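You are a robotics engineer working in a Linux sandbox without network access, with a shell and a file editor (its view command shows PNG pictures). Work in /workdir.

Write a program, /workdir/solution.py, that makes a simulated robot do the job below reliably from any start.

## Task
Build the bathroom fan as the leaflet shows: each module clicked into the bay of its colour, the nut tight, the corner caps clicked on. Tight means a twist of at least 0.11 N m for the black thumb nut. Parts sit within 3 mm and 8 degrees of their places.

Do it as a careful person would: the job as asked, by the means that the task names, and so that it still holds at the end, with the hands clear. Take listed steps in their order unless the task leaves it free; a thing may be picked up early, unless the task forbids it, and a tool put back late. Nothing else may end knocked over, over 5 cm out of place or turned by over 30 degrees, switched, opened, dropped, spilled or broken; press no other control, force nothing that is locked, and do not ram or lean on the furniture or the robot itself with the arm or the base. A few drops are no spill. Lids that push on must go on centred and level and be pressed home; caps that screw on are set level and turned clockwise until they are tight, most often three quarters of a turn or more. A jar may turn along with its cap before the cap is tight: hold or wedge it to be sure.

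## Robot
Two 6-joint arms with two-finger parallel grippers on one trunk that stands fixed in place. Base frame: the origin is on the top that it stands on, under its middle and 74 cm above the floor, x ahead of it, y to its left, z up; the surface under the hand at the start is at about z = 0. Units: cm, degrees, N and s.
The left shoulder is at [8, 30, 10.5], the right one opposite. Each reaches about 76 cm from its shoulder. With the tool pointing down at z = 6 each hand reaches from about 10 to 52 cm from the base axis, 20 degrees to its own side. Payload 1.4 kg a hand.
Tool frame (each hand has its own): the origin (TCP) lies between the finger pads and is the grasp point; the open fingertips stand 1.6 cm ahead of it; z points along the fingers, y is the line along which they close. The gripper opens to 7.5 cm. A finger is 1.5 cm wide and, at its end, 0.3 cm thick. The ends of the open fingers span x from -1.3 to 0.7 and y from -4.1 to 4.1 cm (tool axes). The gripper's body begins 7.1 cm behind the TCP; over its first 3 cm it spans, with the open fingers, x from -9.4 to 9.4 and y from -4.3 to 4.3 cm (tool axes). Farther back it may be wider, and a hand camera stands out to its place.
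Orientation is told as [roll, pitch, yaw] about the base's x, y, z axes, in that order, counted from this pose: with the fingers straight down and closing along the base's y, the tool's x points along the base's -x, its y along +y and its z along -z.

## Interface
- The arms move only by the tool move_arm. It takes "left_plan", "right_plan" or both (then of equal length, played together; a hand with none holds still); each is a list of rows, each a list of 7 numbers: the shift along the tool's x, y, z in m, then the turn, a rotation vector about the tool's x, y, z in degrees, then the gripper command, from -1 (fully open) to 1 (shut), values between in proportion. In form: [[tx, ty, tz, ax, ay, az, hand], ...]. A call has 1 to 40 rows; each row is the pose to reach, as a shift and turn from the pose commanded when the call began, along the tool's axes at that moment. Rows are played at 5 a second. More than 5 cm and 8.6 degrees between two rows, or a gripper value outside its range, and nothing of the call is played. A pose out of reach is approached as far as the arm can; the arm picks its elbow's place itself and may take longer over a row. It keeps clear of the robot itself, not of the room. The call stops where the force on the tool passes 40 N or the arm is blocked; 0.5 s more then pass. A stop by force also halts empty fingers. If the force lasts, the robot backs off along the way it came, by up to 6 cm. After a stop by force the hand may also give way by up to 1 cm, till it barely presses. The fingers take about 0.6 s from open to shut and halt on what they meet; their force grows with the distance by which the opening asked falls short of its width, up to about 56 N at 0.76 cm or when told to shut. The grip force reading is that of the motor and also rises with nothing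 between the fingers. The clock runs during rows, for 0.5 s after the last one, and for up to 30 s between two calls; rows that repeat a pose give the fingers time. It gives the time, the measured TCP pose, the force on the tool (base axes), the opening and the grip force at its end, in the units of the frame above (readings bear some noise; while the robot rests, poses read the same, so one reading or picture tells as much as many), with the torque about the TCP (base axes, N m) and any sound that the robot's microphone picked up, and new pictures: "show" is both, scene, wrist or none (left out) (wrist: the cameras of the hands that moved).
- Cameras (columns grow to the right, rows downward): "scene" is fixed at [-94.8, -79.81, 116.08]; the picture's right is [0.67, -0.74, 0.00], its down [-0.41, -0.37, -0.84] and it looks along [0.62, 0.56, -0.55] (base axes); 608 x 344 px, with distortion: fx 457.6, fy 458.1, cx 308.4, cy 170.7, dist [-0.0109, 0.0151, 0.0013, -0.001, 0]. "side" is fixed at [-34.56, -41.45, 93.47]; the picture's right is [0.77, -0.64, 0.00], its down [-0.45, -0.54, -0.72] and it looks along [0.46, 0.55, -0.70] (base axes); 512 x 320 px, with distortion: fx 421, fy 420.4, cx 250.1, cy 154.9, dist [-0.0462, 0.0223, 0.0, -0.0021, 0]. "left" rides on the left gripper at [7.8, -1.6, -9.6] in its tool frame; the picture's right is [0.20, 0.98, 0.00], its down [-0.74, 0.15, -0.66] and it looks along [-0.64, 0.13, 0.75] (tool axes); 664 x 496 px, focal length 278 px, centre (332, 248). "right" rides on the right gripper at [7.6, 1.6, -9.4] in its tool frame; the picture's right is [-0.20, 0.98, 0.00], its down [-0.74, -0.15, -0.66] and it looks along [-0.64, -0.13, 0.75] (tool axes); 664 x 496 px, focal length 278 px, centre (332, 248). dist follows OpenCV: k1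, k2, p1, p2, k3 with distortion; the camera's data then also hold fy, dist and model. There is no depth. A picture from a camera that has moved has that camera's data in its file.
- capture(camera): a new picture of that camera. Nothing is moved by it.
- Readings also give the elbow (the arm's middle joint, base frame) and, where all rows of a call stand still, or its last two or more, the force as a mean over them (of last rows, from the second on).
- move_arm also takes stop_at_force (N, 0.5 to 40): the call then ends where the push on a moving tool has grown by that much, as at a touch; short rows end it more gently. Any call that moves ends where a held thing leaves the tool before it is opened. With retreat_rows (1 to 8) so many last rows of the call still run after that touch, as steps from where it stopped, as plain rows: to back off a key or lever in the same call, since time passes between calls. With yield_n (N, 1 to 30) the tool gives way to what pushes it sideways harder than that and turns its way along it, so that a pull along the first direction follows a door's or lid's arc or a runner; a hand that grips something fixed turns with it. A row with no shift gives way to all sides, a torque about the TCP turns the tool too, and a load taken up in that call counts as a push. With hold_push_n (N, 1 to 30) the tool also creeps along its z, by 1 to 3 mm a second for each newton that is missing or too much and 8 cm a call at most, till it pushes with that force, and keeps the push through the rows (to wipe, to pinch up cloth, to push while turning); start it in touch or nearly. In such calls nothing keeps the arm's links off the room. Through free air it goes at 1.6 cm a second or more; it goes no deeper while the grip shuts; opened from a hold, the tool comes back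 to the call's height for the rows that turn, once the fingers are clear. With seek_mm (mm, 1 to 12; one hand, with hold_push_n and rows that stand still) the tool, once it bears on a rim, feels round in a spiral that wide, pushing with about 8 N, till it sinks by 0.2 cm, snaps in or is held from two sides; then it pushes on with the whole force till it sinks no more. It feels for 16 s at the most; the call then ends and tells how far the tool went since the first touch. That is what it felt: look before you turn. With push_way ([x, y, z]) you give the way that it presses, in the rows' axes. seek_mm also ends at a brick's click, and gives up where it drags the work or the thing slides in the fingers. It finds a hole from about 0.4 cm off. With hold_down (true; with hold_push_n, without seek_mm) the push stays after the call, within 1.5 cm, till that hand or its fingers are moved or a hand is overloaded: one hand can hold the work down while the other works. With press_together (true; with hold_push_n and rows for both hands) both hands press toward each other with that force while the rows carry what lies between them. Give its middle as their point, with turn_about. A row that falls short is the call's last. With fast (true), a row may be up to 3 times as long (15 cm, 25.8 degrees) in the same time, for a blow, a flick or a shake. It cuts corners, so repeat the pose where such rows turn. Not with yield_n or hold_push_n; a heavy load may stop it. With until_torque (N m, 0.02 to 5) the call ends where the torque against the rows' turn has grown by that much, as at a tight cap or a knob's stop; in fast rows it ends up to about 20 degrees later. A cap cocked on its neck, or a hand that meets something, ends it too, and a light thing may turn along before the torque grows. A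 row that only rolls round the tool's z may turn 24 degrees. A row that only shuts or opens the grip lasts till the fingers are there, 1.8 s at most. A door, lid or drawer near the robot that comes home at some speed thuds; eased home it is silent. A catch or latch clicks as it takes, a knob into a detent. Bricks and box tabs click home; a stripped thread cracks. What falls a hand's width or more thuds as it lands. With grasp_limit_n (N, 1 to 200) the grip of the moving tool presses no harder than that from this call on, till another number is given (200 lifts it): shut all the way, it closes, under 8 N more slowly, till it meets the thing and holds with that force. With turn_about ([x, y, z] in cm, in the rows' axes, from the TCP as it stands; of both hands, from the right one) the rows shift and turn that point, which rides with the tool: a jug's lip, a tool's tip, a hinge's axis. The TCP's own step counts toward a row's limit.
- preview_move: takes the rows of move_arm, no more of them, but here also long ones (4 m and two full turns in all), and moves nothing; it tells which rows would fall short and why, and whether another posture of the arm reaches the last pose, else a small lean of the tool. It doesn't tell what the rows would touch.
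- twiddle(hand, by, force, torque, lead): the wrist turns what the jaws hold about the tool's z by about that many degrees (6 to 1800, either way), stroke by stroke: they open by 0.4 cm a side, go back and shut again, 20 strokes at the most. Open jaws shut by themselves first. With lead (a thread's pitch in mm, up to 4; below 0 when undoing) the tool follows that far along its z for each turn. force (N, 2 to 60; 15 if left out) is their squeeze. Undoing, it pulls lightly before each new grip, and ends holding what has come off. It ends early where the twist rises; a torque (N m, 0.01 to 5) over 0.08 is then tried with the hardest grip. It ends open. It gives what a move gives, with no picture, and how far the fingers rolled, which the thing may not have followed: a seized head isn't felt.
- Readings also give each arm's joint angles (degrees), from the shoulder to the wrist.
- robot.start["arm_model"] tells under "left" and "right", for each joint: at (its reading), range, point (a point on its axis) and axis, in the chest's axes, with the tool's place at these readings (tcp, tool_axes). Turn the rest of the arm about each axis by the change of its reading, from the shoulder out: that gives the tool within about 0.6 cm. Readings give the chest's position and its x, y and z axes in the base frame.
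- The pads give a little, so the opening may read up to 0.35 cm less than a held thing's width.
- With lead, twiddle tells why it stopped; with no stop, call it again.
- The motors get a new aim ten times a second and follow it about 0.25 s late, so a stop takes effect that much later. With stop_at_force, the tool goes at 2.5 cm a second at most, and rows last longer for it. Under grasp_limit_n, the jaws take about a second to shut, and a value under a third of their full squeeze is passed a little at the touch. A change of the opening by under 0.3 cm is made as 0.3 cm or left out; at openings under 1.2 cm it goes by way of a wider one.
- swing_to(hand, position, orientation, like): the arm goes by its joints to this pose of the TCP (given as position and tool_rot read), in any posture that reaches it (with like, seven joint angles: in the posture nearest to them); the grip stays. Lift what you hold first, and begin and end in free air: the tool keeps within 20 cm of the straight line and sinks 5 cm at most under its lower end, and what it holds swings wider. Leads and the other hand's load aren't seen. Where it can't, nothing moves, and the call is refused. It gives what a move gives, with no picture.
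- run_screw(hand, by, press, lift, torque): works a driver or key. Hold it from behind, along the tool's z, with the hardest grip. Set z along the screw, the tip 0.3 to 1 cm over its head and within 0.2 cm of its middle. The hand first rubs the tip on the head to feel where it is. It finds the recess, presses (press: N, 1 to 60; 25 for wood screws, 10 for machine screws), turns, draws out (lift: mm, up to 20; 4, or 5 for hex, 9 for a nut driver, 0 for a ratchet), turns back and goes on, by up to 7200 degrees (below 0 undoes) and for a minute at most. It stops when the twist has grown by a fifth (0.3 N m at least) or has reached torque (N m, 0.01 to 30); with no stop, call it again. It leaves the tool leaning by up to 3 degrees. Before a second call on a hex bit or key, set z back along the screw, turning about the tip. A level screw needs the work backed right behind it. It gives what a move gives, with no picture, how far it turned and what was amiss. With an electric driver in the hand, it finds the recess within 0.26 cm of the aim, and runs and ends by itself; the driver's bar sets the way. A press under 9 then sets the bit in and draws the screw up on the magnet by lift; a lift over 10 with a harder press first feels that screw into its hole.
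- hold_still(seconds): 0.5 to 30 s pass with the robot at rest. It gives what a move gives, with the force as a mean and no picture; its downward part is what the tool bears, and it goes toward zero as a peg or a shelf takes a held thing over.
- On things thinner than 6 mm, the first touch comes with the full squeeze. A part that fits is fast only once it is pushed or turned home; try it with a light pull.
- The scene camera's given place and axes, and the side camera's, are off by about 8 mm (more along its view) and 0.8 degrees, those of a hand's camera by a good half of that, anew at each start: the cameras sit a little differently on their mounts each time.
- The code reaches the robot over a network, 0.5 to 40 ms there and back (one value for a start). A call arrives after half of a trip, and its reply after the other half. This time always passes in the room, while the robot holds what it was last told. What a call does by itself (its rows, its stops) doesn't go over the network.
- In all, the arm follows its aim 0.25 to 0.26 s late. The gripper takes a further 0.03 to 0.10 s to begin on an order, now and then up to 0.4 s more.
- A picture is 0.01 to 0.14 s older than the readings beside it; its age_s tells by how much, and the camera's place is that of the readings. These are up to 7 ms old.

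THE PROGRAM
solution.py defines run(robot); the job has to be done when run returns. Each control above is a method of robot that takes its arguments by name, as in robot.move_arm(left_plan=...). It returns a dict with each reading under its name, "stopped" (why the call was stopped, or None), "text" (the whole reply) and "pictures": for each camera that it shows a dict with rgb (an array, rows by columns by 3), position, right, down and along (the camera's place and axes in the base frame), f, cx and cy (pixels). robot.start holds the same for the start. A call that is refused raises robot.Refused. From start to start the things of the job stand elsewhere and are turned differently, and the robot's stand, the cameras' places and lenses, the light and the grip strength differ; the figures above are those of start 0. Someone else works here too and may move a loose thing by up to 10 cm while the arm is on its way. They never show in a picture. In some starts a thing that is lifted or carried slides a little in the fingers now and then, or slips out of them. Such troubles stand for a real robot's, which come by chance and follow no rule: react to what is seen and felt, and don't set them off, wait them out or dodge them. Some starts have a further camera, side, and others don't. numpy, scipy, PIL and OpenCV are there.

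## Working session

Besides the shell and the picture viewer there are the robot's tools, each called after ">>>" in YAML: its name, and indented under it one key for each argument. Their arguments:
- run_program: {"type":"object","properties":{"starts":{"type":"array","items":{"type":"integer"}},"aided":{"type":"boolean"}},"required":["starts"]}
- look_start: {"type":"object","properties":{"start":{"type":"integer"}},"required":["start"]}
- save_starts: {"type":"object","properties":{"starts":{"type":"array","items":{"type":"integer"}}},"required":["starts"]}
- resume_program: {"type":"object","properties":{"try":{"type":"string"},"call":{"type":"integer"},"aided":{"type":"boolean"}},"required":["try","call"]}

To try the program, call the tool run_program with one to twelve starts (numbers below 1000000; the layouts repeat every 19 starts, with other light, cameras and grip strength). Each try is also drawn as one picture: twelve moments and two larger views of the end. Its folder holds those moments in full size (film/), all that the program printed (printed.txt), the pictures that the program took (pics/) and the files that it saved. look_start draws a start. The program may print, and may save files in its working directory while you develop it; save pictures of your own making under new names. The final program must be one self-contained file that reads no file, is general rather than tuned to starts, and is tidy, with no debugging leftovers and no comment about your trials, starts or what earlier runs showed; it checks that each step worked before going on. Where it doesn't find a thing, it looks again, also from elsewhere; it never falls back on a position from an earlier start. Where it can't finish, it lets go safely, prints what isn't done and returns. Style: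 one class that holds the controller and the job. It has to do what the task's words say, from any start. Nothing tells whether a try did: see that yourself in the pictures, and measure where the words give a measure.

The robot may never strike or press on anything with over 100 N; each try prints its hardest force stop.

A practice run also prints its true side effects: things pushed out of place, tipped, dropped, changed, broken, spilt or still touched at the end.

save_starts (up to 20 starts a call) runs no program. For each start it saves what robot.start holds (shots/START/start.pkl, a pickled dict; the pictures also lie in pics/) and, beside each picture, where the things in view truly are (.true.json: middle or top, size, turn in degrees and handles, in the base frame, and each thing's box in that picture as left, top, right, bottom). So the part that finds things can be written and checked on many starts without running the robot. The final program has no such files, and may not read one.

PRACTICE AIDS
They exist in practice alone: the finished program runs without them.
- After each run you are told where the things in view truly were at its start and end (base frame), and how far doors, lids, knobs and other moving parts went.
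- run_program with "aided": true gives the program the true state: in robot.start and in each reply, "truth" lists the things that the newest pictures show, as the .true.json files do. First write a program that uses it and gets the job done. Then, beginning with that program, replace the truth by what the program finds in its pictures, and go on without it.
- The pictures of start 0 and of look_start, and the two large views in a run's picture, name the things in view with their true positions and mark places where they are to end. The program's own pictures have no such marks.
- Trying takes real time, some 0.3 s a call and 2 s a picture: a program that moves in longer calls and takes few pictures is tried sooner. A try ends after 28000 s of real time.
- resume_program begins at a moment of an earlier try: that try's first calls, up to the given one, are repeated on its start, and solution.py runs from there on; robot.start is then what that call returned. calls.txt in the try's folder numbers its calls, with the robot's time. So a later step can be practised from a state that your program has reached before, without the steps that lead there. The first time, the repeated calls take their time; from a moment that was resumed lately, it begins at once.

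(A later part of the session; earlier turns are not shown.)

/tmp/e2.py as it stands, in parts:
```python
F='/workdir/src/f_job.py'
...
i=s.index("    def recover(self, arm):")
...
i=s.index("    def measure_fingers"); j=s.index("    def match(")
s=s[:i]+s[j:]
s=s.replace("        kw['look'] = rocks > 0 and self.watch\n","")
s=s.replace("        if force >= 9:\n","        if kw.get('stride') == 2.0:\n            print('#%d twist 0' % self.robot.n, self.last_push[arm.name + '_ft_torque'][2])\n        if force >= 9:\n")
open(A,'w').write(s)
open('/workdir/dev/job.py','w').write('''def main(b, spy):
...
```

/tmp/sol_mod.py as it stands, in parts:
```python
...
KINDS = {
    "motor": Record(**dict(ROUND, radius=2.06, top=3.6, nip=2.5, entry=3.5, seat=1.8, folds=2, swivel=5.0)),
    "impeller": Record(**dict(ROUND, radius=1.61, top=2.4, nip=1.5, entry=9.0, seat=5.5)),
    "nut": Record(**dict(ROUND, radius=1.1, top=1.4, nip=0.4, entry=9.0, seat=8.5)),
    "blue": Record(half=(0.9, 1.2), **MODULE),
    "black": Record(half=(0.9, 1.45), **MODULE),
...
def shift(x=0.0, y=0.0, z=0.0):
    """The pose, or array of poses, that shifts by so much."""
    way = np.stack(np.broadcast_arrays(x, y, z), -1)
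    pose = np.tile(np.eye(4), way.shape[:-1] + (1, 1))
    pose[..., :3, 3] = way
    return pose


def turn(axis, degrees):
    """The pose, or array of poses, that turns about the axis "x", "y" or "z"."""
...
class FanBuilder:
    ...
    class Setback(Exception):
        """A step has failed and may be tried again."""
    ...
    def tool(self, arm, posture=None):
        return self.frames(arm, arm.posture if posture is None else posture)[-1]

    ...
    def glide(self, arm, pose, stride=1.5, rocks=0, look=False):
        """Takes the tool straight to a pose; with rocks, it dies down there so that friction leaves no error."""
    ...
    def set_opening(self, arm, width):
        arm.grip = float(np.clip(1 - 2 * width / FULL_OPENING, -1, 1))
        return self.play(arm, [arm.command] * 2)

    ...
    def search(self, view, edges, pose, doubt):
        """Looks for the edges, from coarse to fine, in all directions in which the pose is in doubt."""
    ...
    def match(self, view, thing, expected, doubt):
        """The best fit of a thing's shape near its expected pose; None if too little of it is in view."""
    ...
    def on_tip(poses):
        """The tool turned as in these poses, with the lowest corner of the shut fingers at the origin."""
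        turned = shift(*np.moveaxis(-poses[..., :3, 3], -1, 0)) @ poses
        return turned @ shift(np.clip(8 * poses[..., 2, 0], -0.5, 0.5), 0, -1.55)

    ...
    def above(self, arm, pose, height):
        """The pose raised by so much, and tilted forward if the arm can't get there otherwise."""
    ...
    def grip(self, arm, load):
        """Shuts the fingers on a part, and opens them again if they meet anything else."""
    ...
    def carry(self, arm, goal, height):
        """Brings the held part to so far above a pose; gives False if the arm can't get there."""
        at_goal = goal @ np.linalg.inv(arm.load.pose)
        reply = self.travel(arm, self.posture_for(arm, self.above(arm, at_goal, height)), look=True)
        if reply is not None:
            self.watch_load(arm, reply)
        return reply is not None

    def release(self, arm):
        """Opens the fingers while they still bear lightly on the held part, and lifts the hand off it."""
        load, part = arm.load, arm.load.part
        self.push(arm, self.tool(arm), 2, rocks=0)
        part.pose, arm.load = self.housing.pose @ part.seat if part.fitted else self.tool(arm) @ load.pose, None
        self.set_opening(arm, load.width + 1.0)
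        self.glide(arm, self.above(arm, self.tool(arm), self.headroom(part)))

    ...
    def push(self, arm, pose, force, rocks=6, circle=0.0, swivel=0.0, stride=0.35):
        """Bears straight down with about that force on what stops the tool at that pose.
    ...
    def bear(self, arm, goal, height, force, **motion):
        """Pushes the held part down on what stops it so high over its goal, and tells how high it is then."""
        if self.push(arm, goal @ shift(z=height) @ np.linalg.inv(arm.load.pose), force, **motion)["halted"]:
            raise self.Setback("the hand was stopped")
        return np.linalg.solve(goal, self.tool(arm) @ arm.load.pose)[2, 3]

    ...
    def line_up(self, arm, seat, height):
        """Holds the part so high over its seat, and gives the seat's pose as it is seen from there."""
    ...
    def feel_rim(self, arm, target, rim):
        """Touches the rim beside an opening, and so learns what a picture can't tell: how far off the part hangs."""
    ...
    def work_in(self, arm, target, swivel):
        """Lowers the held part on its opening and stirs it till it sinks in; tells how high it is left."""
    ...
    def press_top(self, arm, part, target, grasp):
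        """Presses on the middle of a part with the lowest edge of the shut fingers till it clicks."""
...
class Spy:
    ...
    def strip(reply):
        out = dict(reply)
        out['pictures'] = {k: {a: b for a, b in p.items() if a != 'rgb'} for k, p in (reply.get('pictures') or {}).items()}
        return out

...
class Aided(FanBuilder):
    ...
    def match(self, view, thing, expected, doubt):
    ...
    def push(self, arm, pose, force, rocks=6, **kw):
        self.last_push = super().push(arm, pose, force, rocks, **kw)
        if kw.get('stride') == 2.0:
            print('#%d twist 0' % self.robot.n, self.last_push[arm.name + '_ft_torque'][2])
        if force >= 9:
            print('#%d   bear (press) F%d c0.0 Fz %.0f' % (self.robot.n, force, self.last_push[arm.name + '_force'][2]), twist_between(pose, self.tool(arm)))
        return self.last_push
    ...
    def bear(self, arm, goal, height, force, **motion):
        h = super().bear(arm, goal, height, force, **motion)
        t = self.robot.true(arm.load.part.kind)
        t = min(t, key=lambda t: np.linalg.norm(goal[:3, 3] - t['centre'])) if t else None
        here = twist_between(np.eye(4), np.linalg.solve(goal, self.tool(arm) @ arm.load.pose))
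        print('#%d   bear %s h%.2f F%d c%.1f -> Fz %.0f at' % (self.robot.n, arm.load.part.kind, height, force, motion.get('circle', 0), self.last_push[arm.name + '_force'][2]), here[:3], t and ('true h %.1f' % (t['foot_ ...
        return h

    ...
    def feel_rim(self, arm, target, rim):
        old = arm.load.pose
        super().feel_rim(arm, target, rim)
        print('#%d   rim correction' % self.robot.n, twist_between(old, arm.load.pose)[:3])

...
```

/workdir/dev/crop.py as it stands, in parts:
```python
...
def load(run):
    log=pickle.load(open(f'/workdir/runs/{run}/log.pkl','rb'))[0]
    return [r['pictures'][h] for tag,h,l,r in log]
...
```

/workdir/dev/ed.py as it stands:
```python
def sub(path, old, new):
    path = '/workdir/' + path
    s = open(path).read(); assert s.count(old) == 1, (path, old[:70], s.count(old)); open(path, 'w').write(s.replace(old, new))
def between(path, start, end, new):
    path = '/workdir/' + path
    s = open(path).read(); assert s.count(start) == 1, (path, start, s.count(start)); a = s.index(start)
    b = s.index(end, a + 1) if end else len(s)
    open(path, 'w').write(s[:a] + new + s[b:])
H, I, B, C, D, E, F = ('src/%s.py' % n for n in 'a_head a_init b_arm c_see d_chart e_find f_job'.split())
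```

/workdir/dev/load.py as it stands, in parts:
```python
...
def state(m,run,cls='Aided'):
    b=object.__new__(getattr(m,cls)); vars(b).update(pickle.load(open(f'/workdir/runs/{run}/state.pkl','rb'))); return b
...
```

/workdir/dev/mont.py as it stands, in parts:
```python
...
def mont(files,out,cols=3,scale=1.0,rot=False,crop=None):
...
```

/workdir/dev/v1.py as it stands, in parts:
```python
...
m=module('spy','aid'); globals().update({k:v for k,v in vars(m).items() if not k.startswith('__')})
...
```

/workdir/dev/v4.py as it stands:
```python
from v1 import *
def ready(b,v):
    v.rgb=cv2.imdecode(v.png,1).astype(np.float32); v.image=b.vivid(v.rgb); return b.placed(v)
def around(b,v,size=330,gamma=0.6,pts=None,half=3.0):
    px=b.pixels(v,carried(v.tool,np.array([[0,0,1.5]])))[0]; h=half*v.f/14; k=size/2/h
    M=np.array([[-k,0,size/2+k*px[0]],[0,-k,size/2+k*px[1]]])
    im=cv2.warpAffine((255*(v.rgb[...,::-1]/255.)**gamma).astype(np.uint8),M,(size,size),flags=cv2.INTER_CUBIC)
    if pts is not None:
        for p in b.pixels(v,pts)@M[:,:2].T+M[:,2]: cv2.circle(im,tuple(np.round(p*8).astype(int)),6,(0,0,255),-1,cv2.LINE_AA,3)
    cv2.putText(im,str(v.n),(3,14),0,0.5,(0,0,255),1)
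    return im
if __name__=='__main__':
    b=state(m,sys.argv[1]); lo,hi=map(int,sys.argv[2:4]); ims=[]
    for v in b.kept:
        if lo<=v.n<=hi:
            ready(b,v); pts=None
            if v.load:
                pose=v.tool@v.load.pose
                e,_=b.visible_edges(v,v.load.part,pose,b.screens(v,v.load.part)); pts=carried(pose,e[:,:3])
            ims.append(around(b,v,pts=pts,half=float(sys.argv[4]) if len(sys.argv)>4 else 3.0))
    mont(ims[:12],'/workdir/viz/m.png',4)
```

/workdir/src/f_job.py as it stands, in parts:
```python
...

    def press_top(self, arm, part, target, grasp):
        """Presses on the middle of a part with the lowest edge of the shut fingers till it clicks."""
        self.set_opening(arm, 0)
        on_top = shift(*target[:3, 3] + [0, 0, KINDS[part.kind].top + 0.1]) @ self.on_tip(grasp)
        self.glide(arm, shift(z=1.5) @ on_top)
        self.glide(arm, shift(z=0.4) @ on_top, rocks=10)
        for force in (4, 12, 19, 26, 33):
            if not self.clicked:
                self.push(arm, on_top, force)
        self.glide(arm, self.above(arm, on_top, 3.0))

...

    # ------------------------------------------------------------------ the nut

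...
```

View /workdir/viz/m.png

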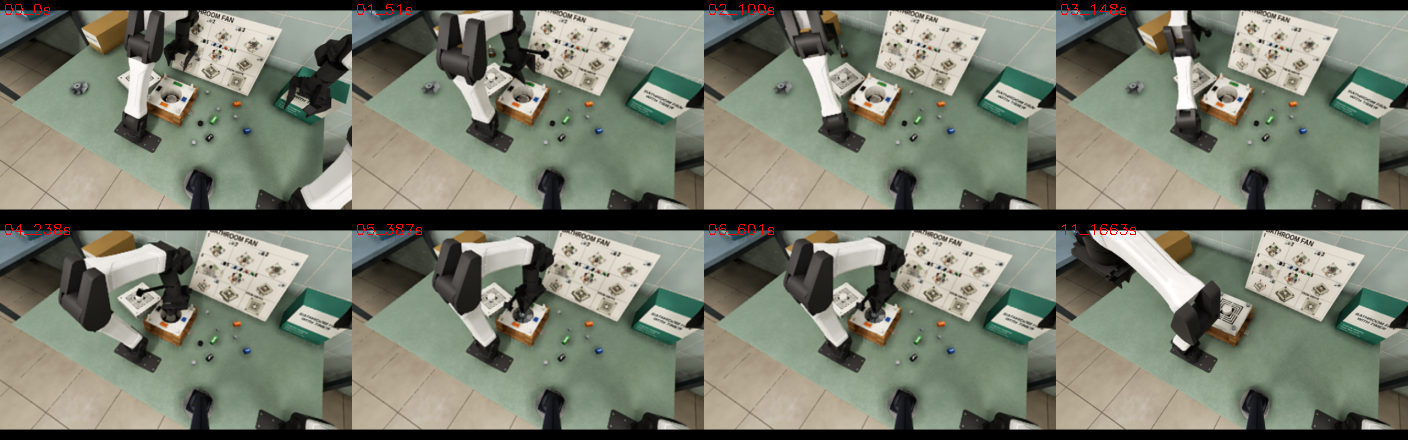

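```bash
cd /workdir/dev; python3 - <<'E'
import cv2,glob,numpy as np
for s in (101,108):
    fs=sorted(glob.glob(f'../runs/035_start{s}/film/*.png')); ims=[cv2.imread(f).astype(float) for f in fs]
    g=[(i[...,1]-i[...,2]>45)[100:260,480:] for i in ims]
    print(s,[(f.split('_')[-1][:-4],int((a^b).sum())) for f,a,b in zip(fs[1:],g[1:],g)])
E
grep -n 'right_plan' /dev/null; python3 - <<'E'
import pickle
for s in (101,108):
    L=pickle.load(open(f'/workdir/runs/035_start{s}/log.pkl','rb'))
    print(s,[(i,round(e[2]['clock'])) for i,e in enumerate(L) if e[0]=='move_arm' and 'right_plan' in e[1]])
    far=[(i,round(e[2]['clock']),e[2]['left_position']) for i,e in enumerate(L) if isinstance(e[2],dict) and 'left_position' in e[2] and e[2]['left_position'][1]<-8 and e[2]['left_position'][0]>33]
    print(far[:3],far[-3:])
E
```

```text
101 [('51s', 2477), ('100s', 67), ('148s', 16), ('238s', 1596), ('387s', 32), ('601s', 15), ('781s', 22), ('963s', 39), ('1126s', 7), ('1387s', 43), ('1663s', 250)]
108 [('48s', 1815), ('102s', 1822), ('157s', 1914), ('254s', 1546), ('400s', 1641), ('612s', 1300), ('796s', 46), ('980s', 119), ('1145s', 242), ('1411s', 1229), ('1652s', 1368)]
101 [(6, 8)]
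[] []
108 [(6, 8), (33, 94), (35, 99), (37, 102), (39, 107), (41, 112), (43, 118), (132, 397), (134, 403), (135, 405), (137, 411), (139, 417), (141, 423), (143, 429), (144, 431), (146, 436), (148, 442), (150, 449), (151, 452), (153, 459), (154, 460)]
[(86, 247, [40.9, -17.61, 14.93]), (114, 339, [37.48, -16.76, 12.06]), (667, 1409, [39.74, -15.34, 6.33])] [(696, 1495, [39.89, -10.93, 8.46]), (697, 1496, [39.39, -13.56, 6.7]), (698, 1498, [39.48, -13.72, 6.43])]
```

```bash
cd /workdir/dev; grep -E '^ *#15[0-9] (survey|move)' ../runs/035_start113/dev.txt | cut -c1-200; python3 - <<'E'
import pickle
L=pickle.load(open(f'/workdir/runs/035_start113/log.pkl','rb'))
for i in (156,158):
    e=L[i][2]; print(i,e['right_position'],e['right_joint angles'],e['right_elbow'],e['left_position'],e['left_joint angles'],e['left_elbow'])
E
cat /tmp/bash_jobs.1000/b1057fd31514/stdout
```

```text
#151 survey right [ -9.  -6.  83.  77.  -6. -51.] cam [ 30. -24.  31.] miss ['motor']
#153 survey right [ -2.  -7. 101.  60. -19.  23.] cam [ 25. -36.  24.] miss ['motor']
#156 survey right [ 91.  -3.  99.  55. -12. 106.] cam [19.  3. 31.] miss ['motor']
  #158 move_arm: the right forearm leant on something, up to 5 N
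#158 survey right [ 60.  41.  33.  83. -20.  85.] cam [39.  0. 32.] miss ['motor']
156 [12.95, 7.95, 20.9] [90.9, -2.8, 0.0, 98.9, 54.7, 101.8, -105.5] [6.01, -29.3, 36.91] [6.62, 49.81, 31.13] [-88.6, -28.5, 0.0, 86.2, 80.0, 89.7, 0.5] [5.69, 19.4, 33.7]
158 [39.38, 7.71, 22.59] [59.8, 41.5, 0.0, 33.0, 83.0, 110.1, -85.3] [15.81, -13.19, 30.3] [6.61, 49.88, 31.03] [-88.7, -28.3, 0.0, 86.3, 80.0, 89.7, 0.5] [5.8, 19.49, 33.68]
```

```bash
cd /workdir/dev; python3 - <<'E'
from v4 import *
b=state(m,'035_start106'); ims=[]
for v in b.kept:
    if v.n in (516,523,528,530):
        ready(b,v); ims.append(around(b,v,size=340,half=4.5))
mont(ims,'/workdir/viz/m.png',4)
L=log('035_start106')
for i in range(531,552):
    e=L[i]
    if isinstance(e[2],dict) and 'left_position' in e[2]: print(i,e[0],e[2]['left_position'],e[2]['left_tool_rot'],e[2]['left_force'],e[2]['left_width'],e[2]['left_joint angles'])
im=cv2.imread('/workdir/runs/035_start106/film.png'); print(im.shape)
a=cv2.imread('/workdir/viz/m.png'); h=im.shape[0]; bot=im[int(h*0.6):]; bot=cv2.resize(bot,(a.shape[1],int(bot.shape[0]*a.shape[1]/bot.shape[1])))
cv2.imwrite('/workdir/viz/m.png',np.vstack([a,bot]))
E
```

```text
531 move_arm [34.26, -3.32, 11.02] [-1.2, -23.9, -1.0] [-1.4, 1.9, 2.1] 1.69 [52.2, 27.9, 0.0, 72.9, 62.7, 107.6, 48.4]
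532 move_arm [34.31, -3.0, 11.0] [-0.5, -23.9, -1.2] [-0.4, -0.3, 3.6] 1.69 [52.0, 27.9, 0.0, 73.0, 63.1, 108.0, 48.2]
533 move_arm [34.44, -2.98, 11.02] [-0.4, -24.2, -0.6] [2.2, -2.6, 6.4] 1.69 [52.0, 28.1, 0.0, 72.7, 63.2, 108.4, 48.8]
534 move_arm [34.37, -3.0, 10.88] [-0.9, -24.1, -0.7] [0.7, 1.5, 10.3] 1.69 [51.9, 27.6, 0.0, 73.7, 62.3, 107.9, 48.4]
535 move_arm [34.34, -3.01, 10.76] [-0.7, -23.9, -1.0] [-0.1, 0.7, 14.8] 1.69 [52.0, 27.8, 0.0, 73.6, 62.4, 107.9, 48.2]
536 move_arm [34.32, -2.92, 10.65] [-0.2, -23.9, -1.3] [-1.9, 1.5, 18.5] 1.69 [52.0, 28.0, 0.0, 73.5, 62.7, 108.2, 48.2]
537 move_arm [34.17, -2.77, 10.41] [0.5, -23.5, -1.5] [-0.6, 1.7, 22.4] 1.69 [52.1, 28.2, 0.0, 73.8, 62.9, 108.3, 48.2]
538 move_arm [34.52, -2.93, 10.97] [-0.3, -24.7, -1.0] [1.2, -2.5, 5.4] 1.69 [52.1, 27.7, 0.0, 73.4, 62.4, 108.8, 48.3]
539 move_arm [34.55, -2.95, 11.02] [-0.3, -24.9, -1.0] [1.2, -1.0, 1.2] 2.7 [52.1, 27.7, 0.0, 73.4, 62.4, 109.0, 48.3]
540 swing_to [34.56, -2.94, 11.02] [-0.3, -24.9, -1.0] [-0.2, 0.4, -0.8] 2.68 [52.1, 27.7, 0.0, 73.3, 62.4, 109.0, 48.3]
541 move_arm [34.56, -2.81, 15.51] [-0.9, -25.4, -0.7] [-2.6, 4.2, -2.4] 2.68 [52.0, 28.3, 0.0, 62.3, 72.2, 108.9, 48.2]
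542 move_arm [34.6, -2.78, 15.5] [-1.0, -25.3, -0.6] [-3.5, 4.0, -2.4] 0.0 [51.9, 28.3, 0.0, 62.3, 72.2, 108.8, 48.2]
543 move_arm [34.85, -3.21, 14.25] [-1.0, -25.3, -0.6] [-0.5, -1.0, 1.7] 0.0 [52.0, 28.9, 0.0, 64.3, 69.5, 108.8, 48.2]
544 move_arm [34.72, -3.29, 12.39] [-0.6, -24.2, -0.5] [-0.9, 1.6, -0.2] 0.0 [51.9, 29.3, 0.0, 67.8, 66.8, 108.2, 48.6]
545 move_arm [34.58, -3.35, 11.7] [-0.6, -23.7, -0.7] [0.5, 0.3, 6.3] 0.0 [52.0, 29.4, 0.0, 69.2, 65.6, 107.9, 48.6]
546 move_arm [34.55, -3.33, 11.51] [-0.5, -23.4, -0.8] [-1.7, 2.5, 10.5] 0.0 [51.9, 29.4, 0.0, 69.4, 65.5, 107.7, 48.6]
547 move_arm [34.39, -3.38, 11.39] [-0.3, -23.1, -1.1] [-1.2, 0.3, 20.0] 0.0 [52.0, 29.6, 0.0, 69.3, 65.7, 107.5, 48.5]
548 move_arm [34.24, -3.18, 10.92] [0.3, -22.3, -1.4] [-0.9, 1.1, 23.9] 0.0 [52.0, 29.9, 0.0, 69.9, 65.8, 107.3, 48.4]
549 move_arm [34.1, -3.24, 10.54] [0.5, -21.4, -1.4] [-1.9, 2.2, 28.6] 0.0 [51.9, 30.5, 0.0, 69.6, 66.2, 106.7, 48.5]
550 move_arm [34.85, -3.33, 14.49] [-0.7, -23.7, -0.4] [-2.2, 2.8, -2.6] 0.0 [51.6, 30.9, 0.0, 60.4, 72.8, 107.8, 48.6]
551 move_arm [34.85, -3.33, 14.5] [-0.7, -23.7, -0.4] [-1.8, 1.5, -2.0] 0.0 [51.6, 30.9, 0.0, 60.4, 72.8, 107.8, 48.6]
(1000, 1280, 3)
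```

View /workdir/viz/m.png

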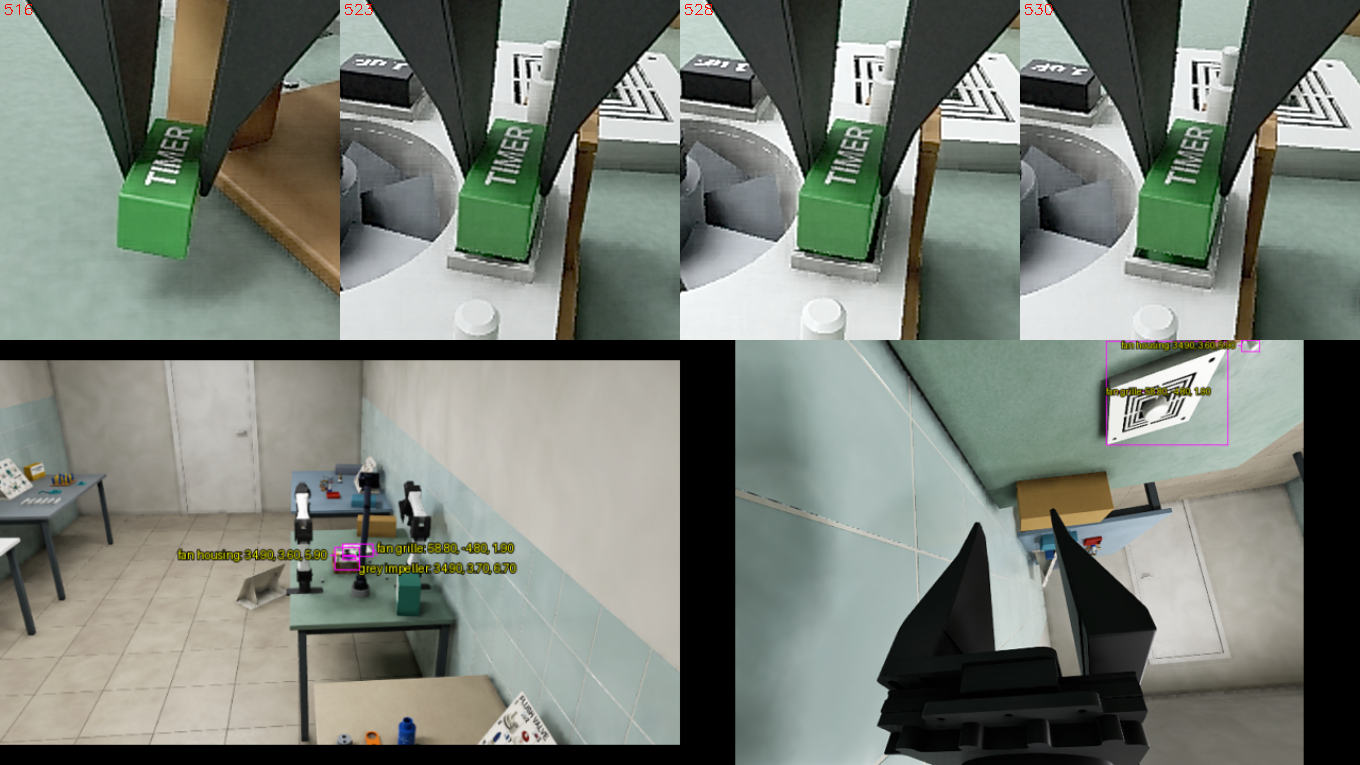

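```bash
for i in $(seq 55); do [ -f /tmp/bash_jobs.1000/b1057fd31514/rc ] && break; sleep 10; done; cat /tmp/bash_jobs.1000/b1057fd31514/stdout /tmp/bash_jobs.1000/b1057fd31514/stderr
```

```text
(no output)
```

```bash
cd /workdir/dev && cat > /tmp/e4.py <<'E'
from ed import *
between(F,"    def press_top(self, arm, part, target, grasp):","    # ------------------------------------------------------------------ the nut",'''    def press_top(self, arm, part, place, grasp):
        """Presses along the middle of a part with the lowest edge of the shut fingers till it clicks."""
        shape = KINDS[part.kind]
        self.set_opening(arm, 0)
        for offset in np.outer([0, 0.3, -0.3], shape.half * (np.array(shape.half) == max(shape.half))):
            on_top = shift(*(place @ [*offset, shape.top + 0.1, 1])[:3]) @ self.on_tip(grasp)
            self.glide(arm, shift(z=1.0) @ on_top)
            self.glide(arm, shift(z=0.4) @ on_top, rocks=10)
            for force in (4, 12, 19, 25, 30):
                if not self.clicked:
                    self.push(arm, on_top, force)
            if self.clicked:
                break
        self.glide(arm, self.above(arm, on_top, 3.0))

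    def take_back(self, arm, load, grasp):
        """Grips a part again that was let go of at its seat."""
        self.set_opening(arm, load.width + 1.0)
        self.glide(arm, grasp, rocks=8)
        load.part.fitted = False
        self.grip(arm, load)

    def put_in(self, arm, part):
        """Takes the held part to its seat, works it in, presses it home and lets go of it."""
        shape, load = KINDS[part.kind], arm.load
        rim = shape.entry - shape.seat
        if not self.carry(arm, self.housing.pose @ part.seat, rim + 3):
            raise self.Setback("no clear way leads to the housing")
        if rim < 0.8:
            self.feel_rim(arm, self.housing.pose @ part.seat, rim)
        for x, y, yaw in NUDGES * shape.nudge:
            target = self.line_up(arm, part.seat @ shift(x, y) @ turn("z", yaw), rim + 0.35)
            if self.work_in(arm, target, shape.swivel) < shape.inside or self.clicked:
                if shape.clicks or self.bear(arm, target, 0, 8) < min(0.4, 0.4 * rim):
                    break
        else:
            raise self.Setback(f"the {part.kind} part doesn't go in")
        grasp = self.tool(arm)
        target[:2, 3] = (target + grasp @ load.pose)[:2, 3] / 2
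        for force in (9, 14, 19, 24):
            if shape.clicks and not self.clicked:
                self.push(arm, target @ np.linalg.inv(load.pose), force, rocks=8)
        part.fitted = True
        self.release(arm)
        if shape.clicks and not self.clicked:
            self.press_top(arm, part, target, grasp)
        if shape.clicks and not self.clicked:
            self.take_back(arm, load, grasp)
            raise self.Setback(f"the {part.kind} part doesn't click")

''')
E
grep -h -E 'bear (blue|black|orange|green)' ../runs/03[234]*/dev.txt | grep -v 'h-0.10' | python3 -c "
import sys,re,collections,numpy as np
d=collections.defaultdict(list); prev=None
for l in sys.stdin:
    m=re.search(r'#(\d+) .*c(\S+) .*at \[(.*?)\] \(.true h (\S+).,',l)
    if m:
        x,y,z=map(float,m[3].split())
        if ' F2 ' in l and (prev is None or int(m[1])-prev>9): prev=int(m[1]); continue
        prev=int(m[1]); d[m[4]].append(z)
for k in sorted(d): print(k,len(d[k]),np.percentile(d[k],[0,10,50,90,100]).round(2))
"; grep -h -E 'bear (nut)' ../runs/03[234]*/dev.txt | grep -v 'h-0.10' | python3 -c "
import sys,re,collections,numpy as np
d=collections.defaultdict(list); prev=None
for l in sys.stdin:
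    m=re.search(r'#(\d+) .*c(\S+) .*at \[(.*?)\] \(.true h (\S+).,',l)
    if m:
        x,y,z=map(float,m[3].split())
        if ' F2 ' in l and (prev is None or abs(int(m[1])-prev)>7): prev=int(m[1]); continue
        prev=int(m[1]); d[m[4]].append(z)
for k in sorted(d): print('nut',k,len(d[k]),np.percentile(d[k],[0,10,50,90,100]).round(2))
";cat /tmp/bash_jobs.1000/b1057fd31514/stdout
```

```text
0.0 2 [0.17 0.17 0.18 0.19 0.19]
0.1 129 [0.   0.08 0.12 0.19 0.25]
0.2 5 [0.21 0.21 0.22 0.25 0.25]
0.3 16 [0.26 0.3  0.49 0.93 1.01]
0.4 12 [0.31 0.35 0.43 0.48 0.53]
0.5 39 [0.23 0.35 0.45 0.53 0.76]
nut 0.0 42 [-0.15 -0.09 -0.01  0.04  0.09]
nut 0.2 1 [0.22 0.22 0.22 0.22 0.22]
nut 0.4 2 [0.32 0.32 0.32 0.33 0.33]
nut 0.5 19 [0.22 0.3  0.51 0.55 0.57]
```

```bash
cd /workdir; python3 - <<'E'
import re,glob
for f in sorted(glob.glob('runs/03[2345]*/dev.txt')):
    cur=None
    for l in open(f):
        m=re.match(r'#(\d+) ===== pick (\w+) (\w)\w+ cost (\S+) tilt (\S+) w (\S+)',l)
        if m:
            if cur and cur['k'] in('blue','black','orange','green') and cur.get('last') and (int(cur['t'])>=15 or cur['F']>=24 or cur['n']>3): print(f[5:-8],cur)
            cur=dict(k=m[2],t=m[5],w=m[6],F=0,n=0)
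        elif cur and '(press)' in l: cur['F']=max(cur['F'],int(re.search(r' F(\d+)',l)[1])); cur['n']+=1
        elif cur and 'bear' in l: cur['last']=re.sub(r'\s+',' ',l.split(' at ')[1].strip())
E
cat /tmp/bash_jobs.1000/b1057fd31514/stdout
```

```text
032_start2 {'k': 'blue', 't': '15', 'w': '1.8', 'F': 24, 'n': 4, 'last': "[0.04 0.02 0.09] ('true h 0.1', -90.0, 1)"}
032_start3 {'k': 'black', 't': '0', 'w': '2.9', 'F': 24, 'n': 5, 'last': "[ 0.13 -0.04 0.17] ('true h 0.0', 90.0, 6)"}
032_start4 {'k': 'orange', 't': '0', 'w': '3.2', 'F': 24, 'n': 6, 'last': "[-0.08 -0.15 0.26] ('true h 0.3', 90.0, 1)"}
032_start5 {'k': 'black', 't': '30', 'w': '2.9', 'F': 14, 'n': 2, 'last': "[0.08 0.01 0.09] ('true h 0.1', -180.0, 1)"}
032_start5 {'k': 'orange', 't': '20', 'w': '3.2', 'F': 14, 'n': 2, 'last': "[0.09 0.03 0.06] ('true h 0.1', 2.0, 1)"}
032_start9 {'k': 'black', 't': '15', 'w': '1.8', 'F': 14, 'n': 2, 'last': "[-0.01 -0.05 0.12] ('true h 0.1', -44.0, 3)"}
033_start11 {'k': 'orange', 't': '25', 'w': '3.2', 'F': 19, 'n': 3, 'last': "[-0.03 -0.01 0.15] ('true h 0.1', 0.0, 0)"}
033_start11 {'k': 'green', 't': '35', 'w': '1.8', 'F': 19, 'n': 3, 'last': "[-0.09 0.03 0.1 ] ('true h 0.1', -1.0, 1)"}
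033_start15 {'k': 'black', 't': '15', 'w': '1.8', 'F': 14, 'n': 2, 'last': "[-0.05 0.04 0.15] ('true h 0.1', -90.0, 3)"}
033_start15 {'k': 'orange', 't': '25', 'w': '1.8', 'F': 24, 'n': 4, 'last': "[-0.04 0.07 -0. ] ('true h 0.1', -89.0, 1)"}Traceback (most recent call last):
  File "<stdin>", line 10, in <module>
IndexError: list index out of range
```

```bash
cd /workdir; cat /tmp/bash_jobs.1000/b1057fd31514/rc 2>/dev/null; tail -n 60 /tmp/bash_jobs.1000/b1057fd31514/stdout; ps aux | grep -c st3; wc -l src/*.py; cat /tmp/e4.py
```

```text
3
   204 src/a_head.py
    12 src/a_init.py
   364 src/b_arm.py
   400 src/c_see.py
    83 src/d_chart.py
   268 src/e_find.py
   517 src/f_job.py
     3 src/g_run.py
  1851 total
from ed import *
between(F,"    def press_top(self, arm, part, target, grasp):","    # ------------------------------------------------------------------ the nut",'''    def press_top(self, arm, part, place, grasp):
        """Presses along the middle of a part with the lowest edge of the shut fingers till it clicks."""
        shape = KINDS[part.kind]
        self.set_opening(arm, 0)
        for offset in np.outer([0, 0.3, -0.3], shape.half * (np.array(shape.half) == max(shape.half))):
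            on_top = shift(*(place @ [*offset, shape.top + 0.1, 1])[:3]) @ self.on_tip(grasp)
            self.glide(arm, shift(z=1.0) @ on_top)
            self.glide(arm, shift(z=0.4) @ on_top, rocks=10)
            for force in (4, 12, 19, 25, 30):
                if not self.clicked:
                    self.push(arm, on_top, force)
            if self.clicked:
                break
        self.glide(arm, self.above(arm, on_top, 3.0))

    def take_back(self, arm, load, grasp):
        """Grips a part again that was let go of at its seat."""
        self.set_opening(arm, load.width + 1.0)
        self.glide(arm, grasp, rocks=8)
        load.part.fitted = False
        self.grip(arm, load)

    def put_in(self, arm, part):
        """Takes the held part to its seat, works it in, presses it home and lets go of it."""
        shape, load = KINDS[part.kind], arm.load
        rim = shape.entry - shape.seat
        if not self.carry(arm, self.housing.pose @ part.seat, rim + 3):
            raise self.Setback("no clear way leads to the housing")
        if rim < 0.8:
            self.feel_rim(arm, self.housing.pose @ part.seat, rim)
        for x, y, yaw in NUDGES * shape.nudge:
            target = self.line_up(arm, part.seat @ shift(x, y) @ turn("z", yaw), rim + 0.35)
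            if self.work_in(arm, target, shape.swivel) < shape.inside or self.clicked:
                if shape.clicks or self.bear(arm, target, 0, 8) < min(0.4, 0.4 * rim):
                    break
        else:
            raise self.Setback(f"the {part.kind} part doesn't go in")
        grasp = self.tool(arm)
        target[:2, 3] = (target + grasp @ load.pose)[:2, 3] / 2
        for force in (9, 14, 19, 24):
            if shape.clicks and not self.clicked:
                self.push(arm, target @ np.linalg.inv(load.pose), force, rocks=8)
        part.fitted = True
        self.release(arm)
        if shape.clicks and not self.clicked:
            self.press_top(arm, part, target, grasp)
        if shape.clicks and not self.clicked:
            self.take_back(arm, load, grasp)
            raise self.Setback(f"the {part.kind} part doesn't click")

''')
```

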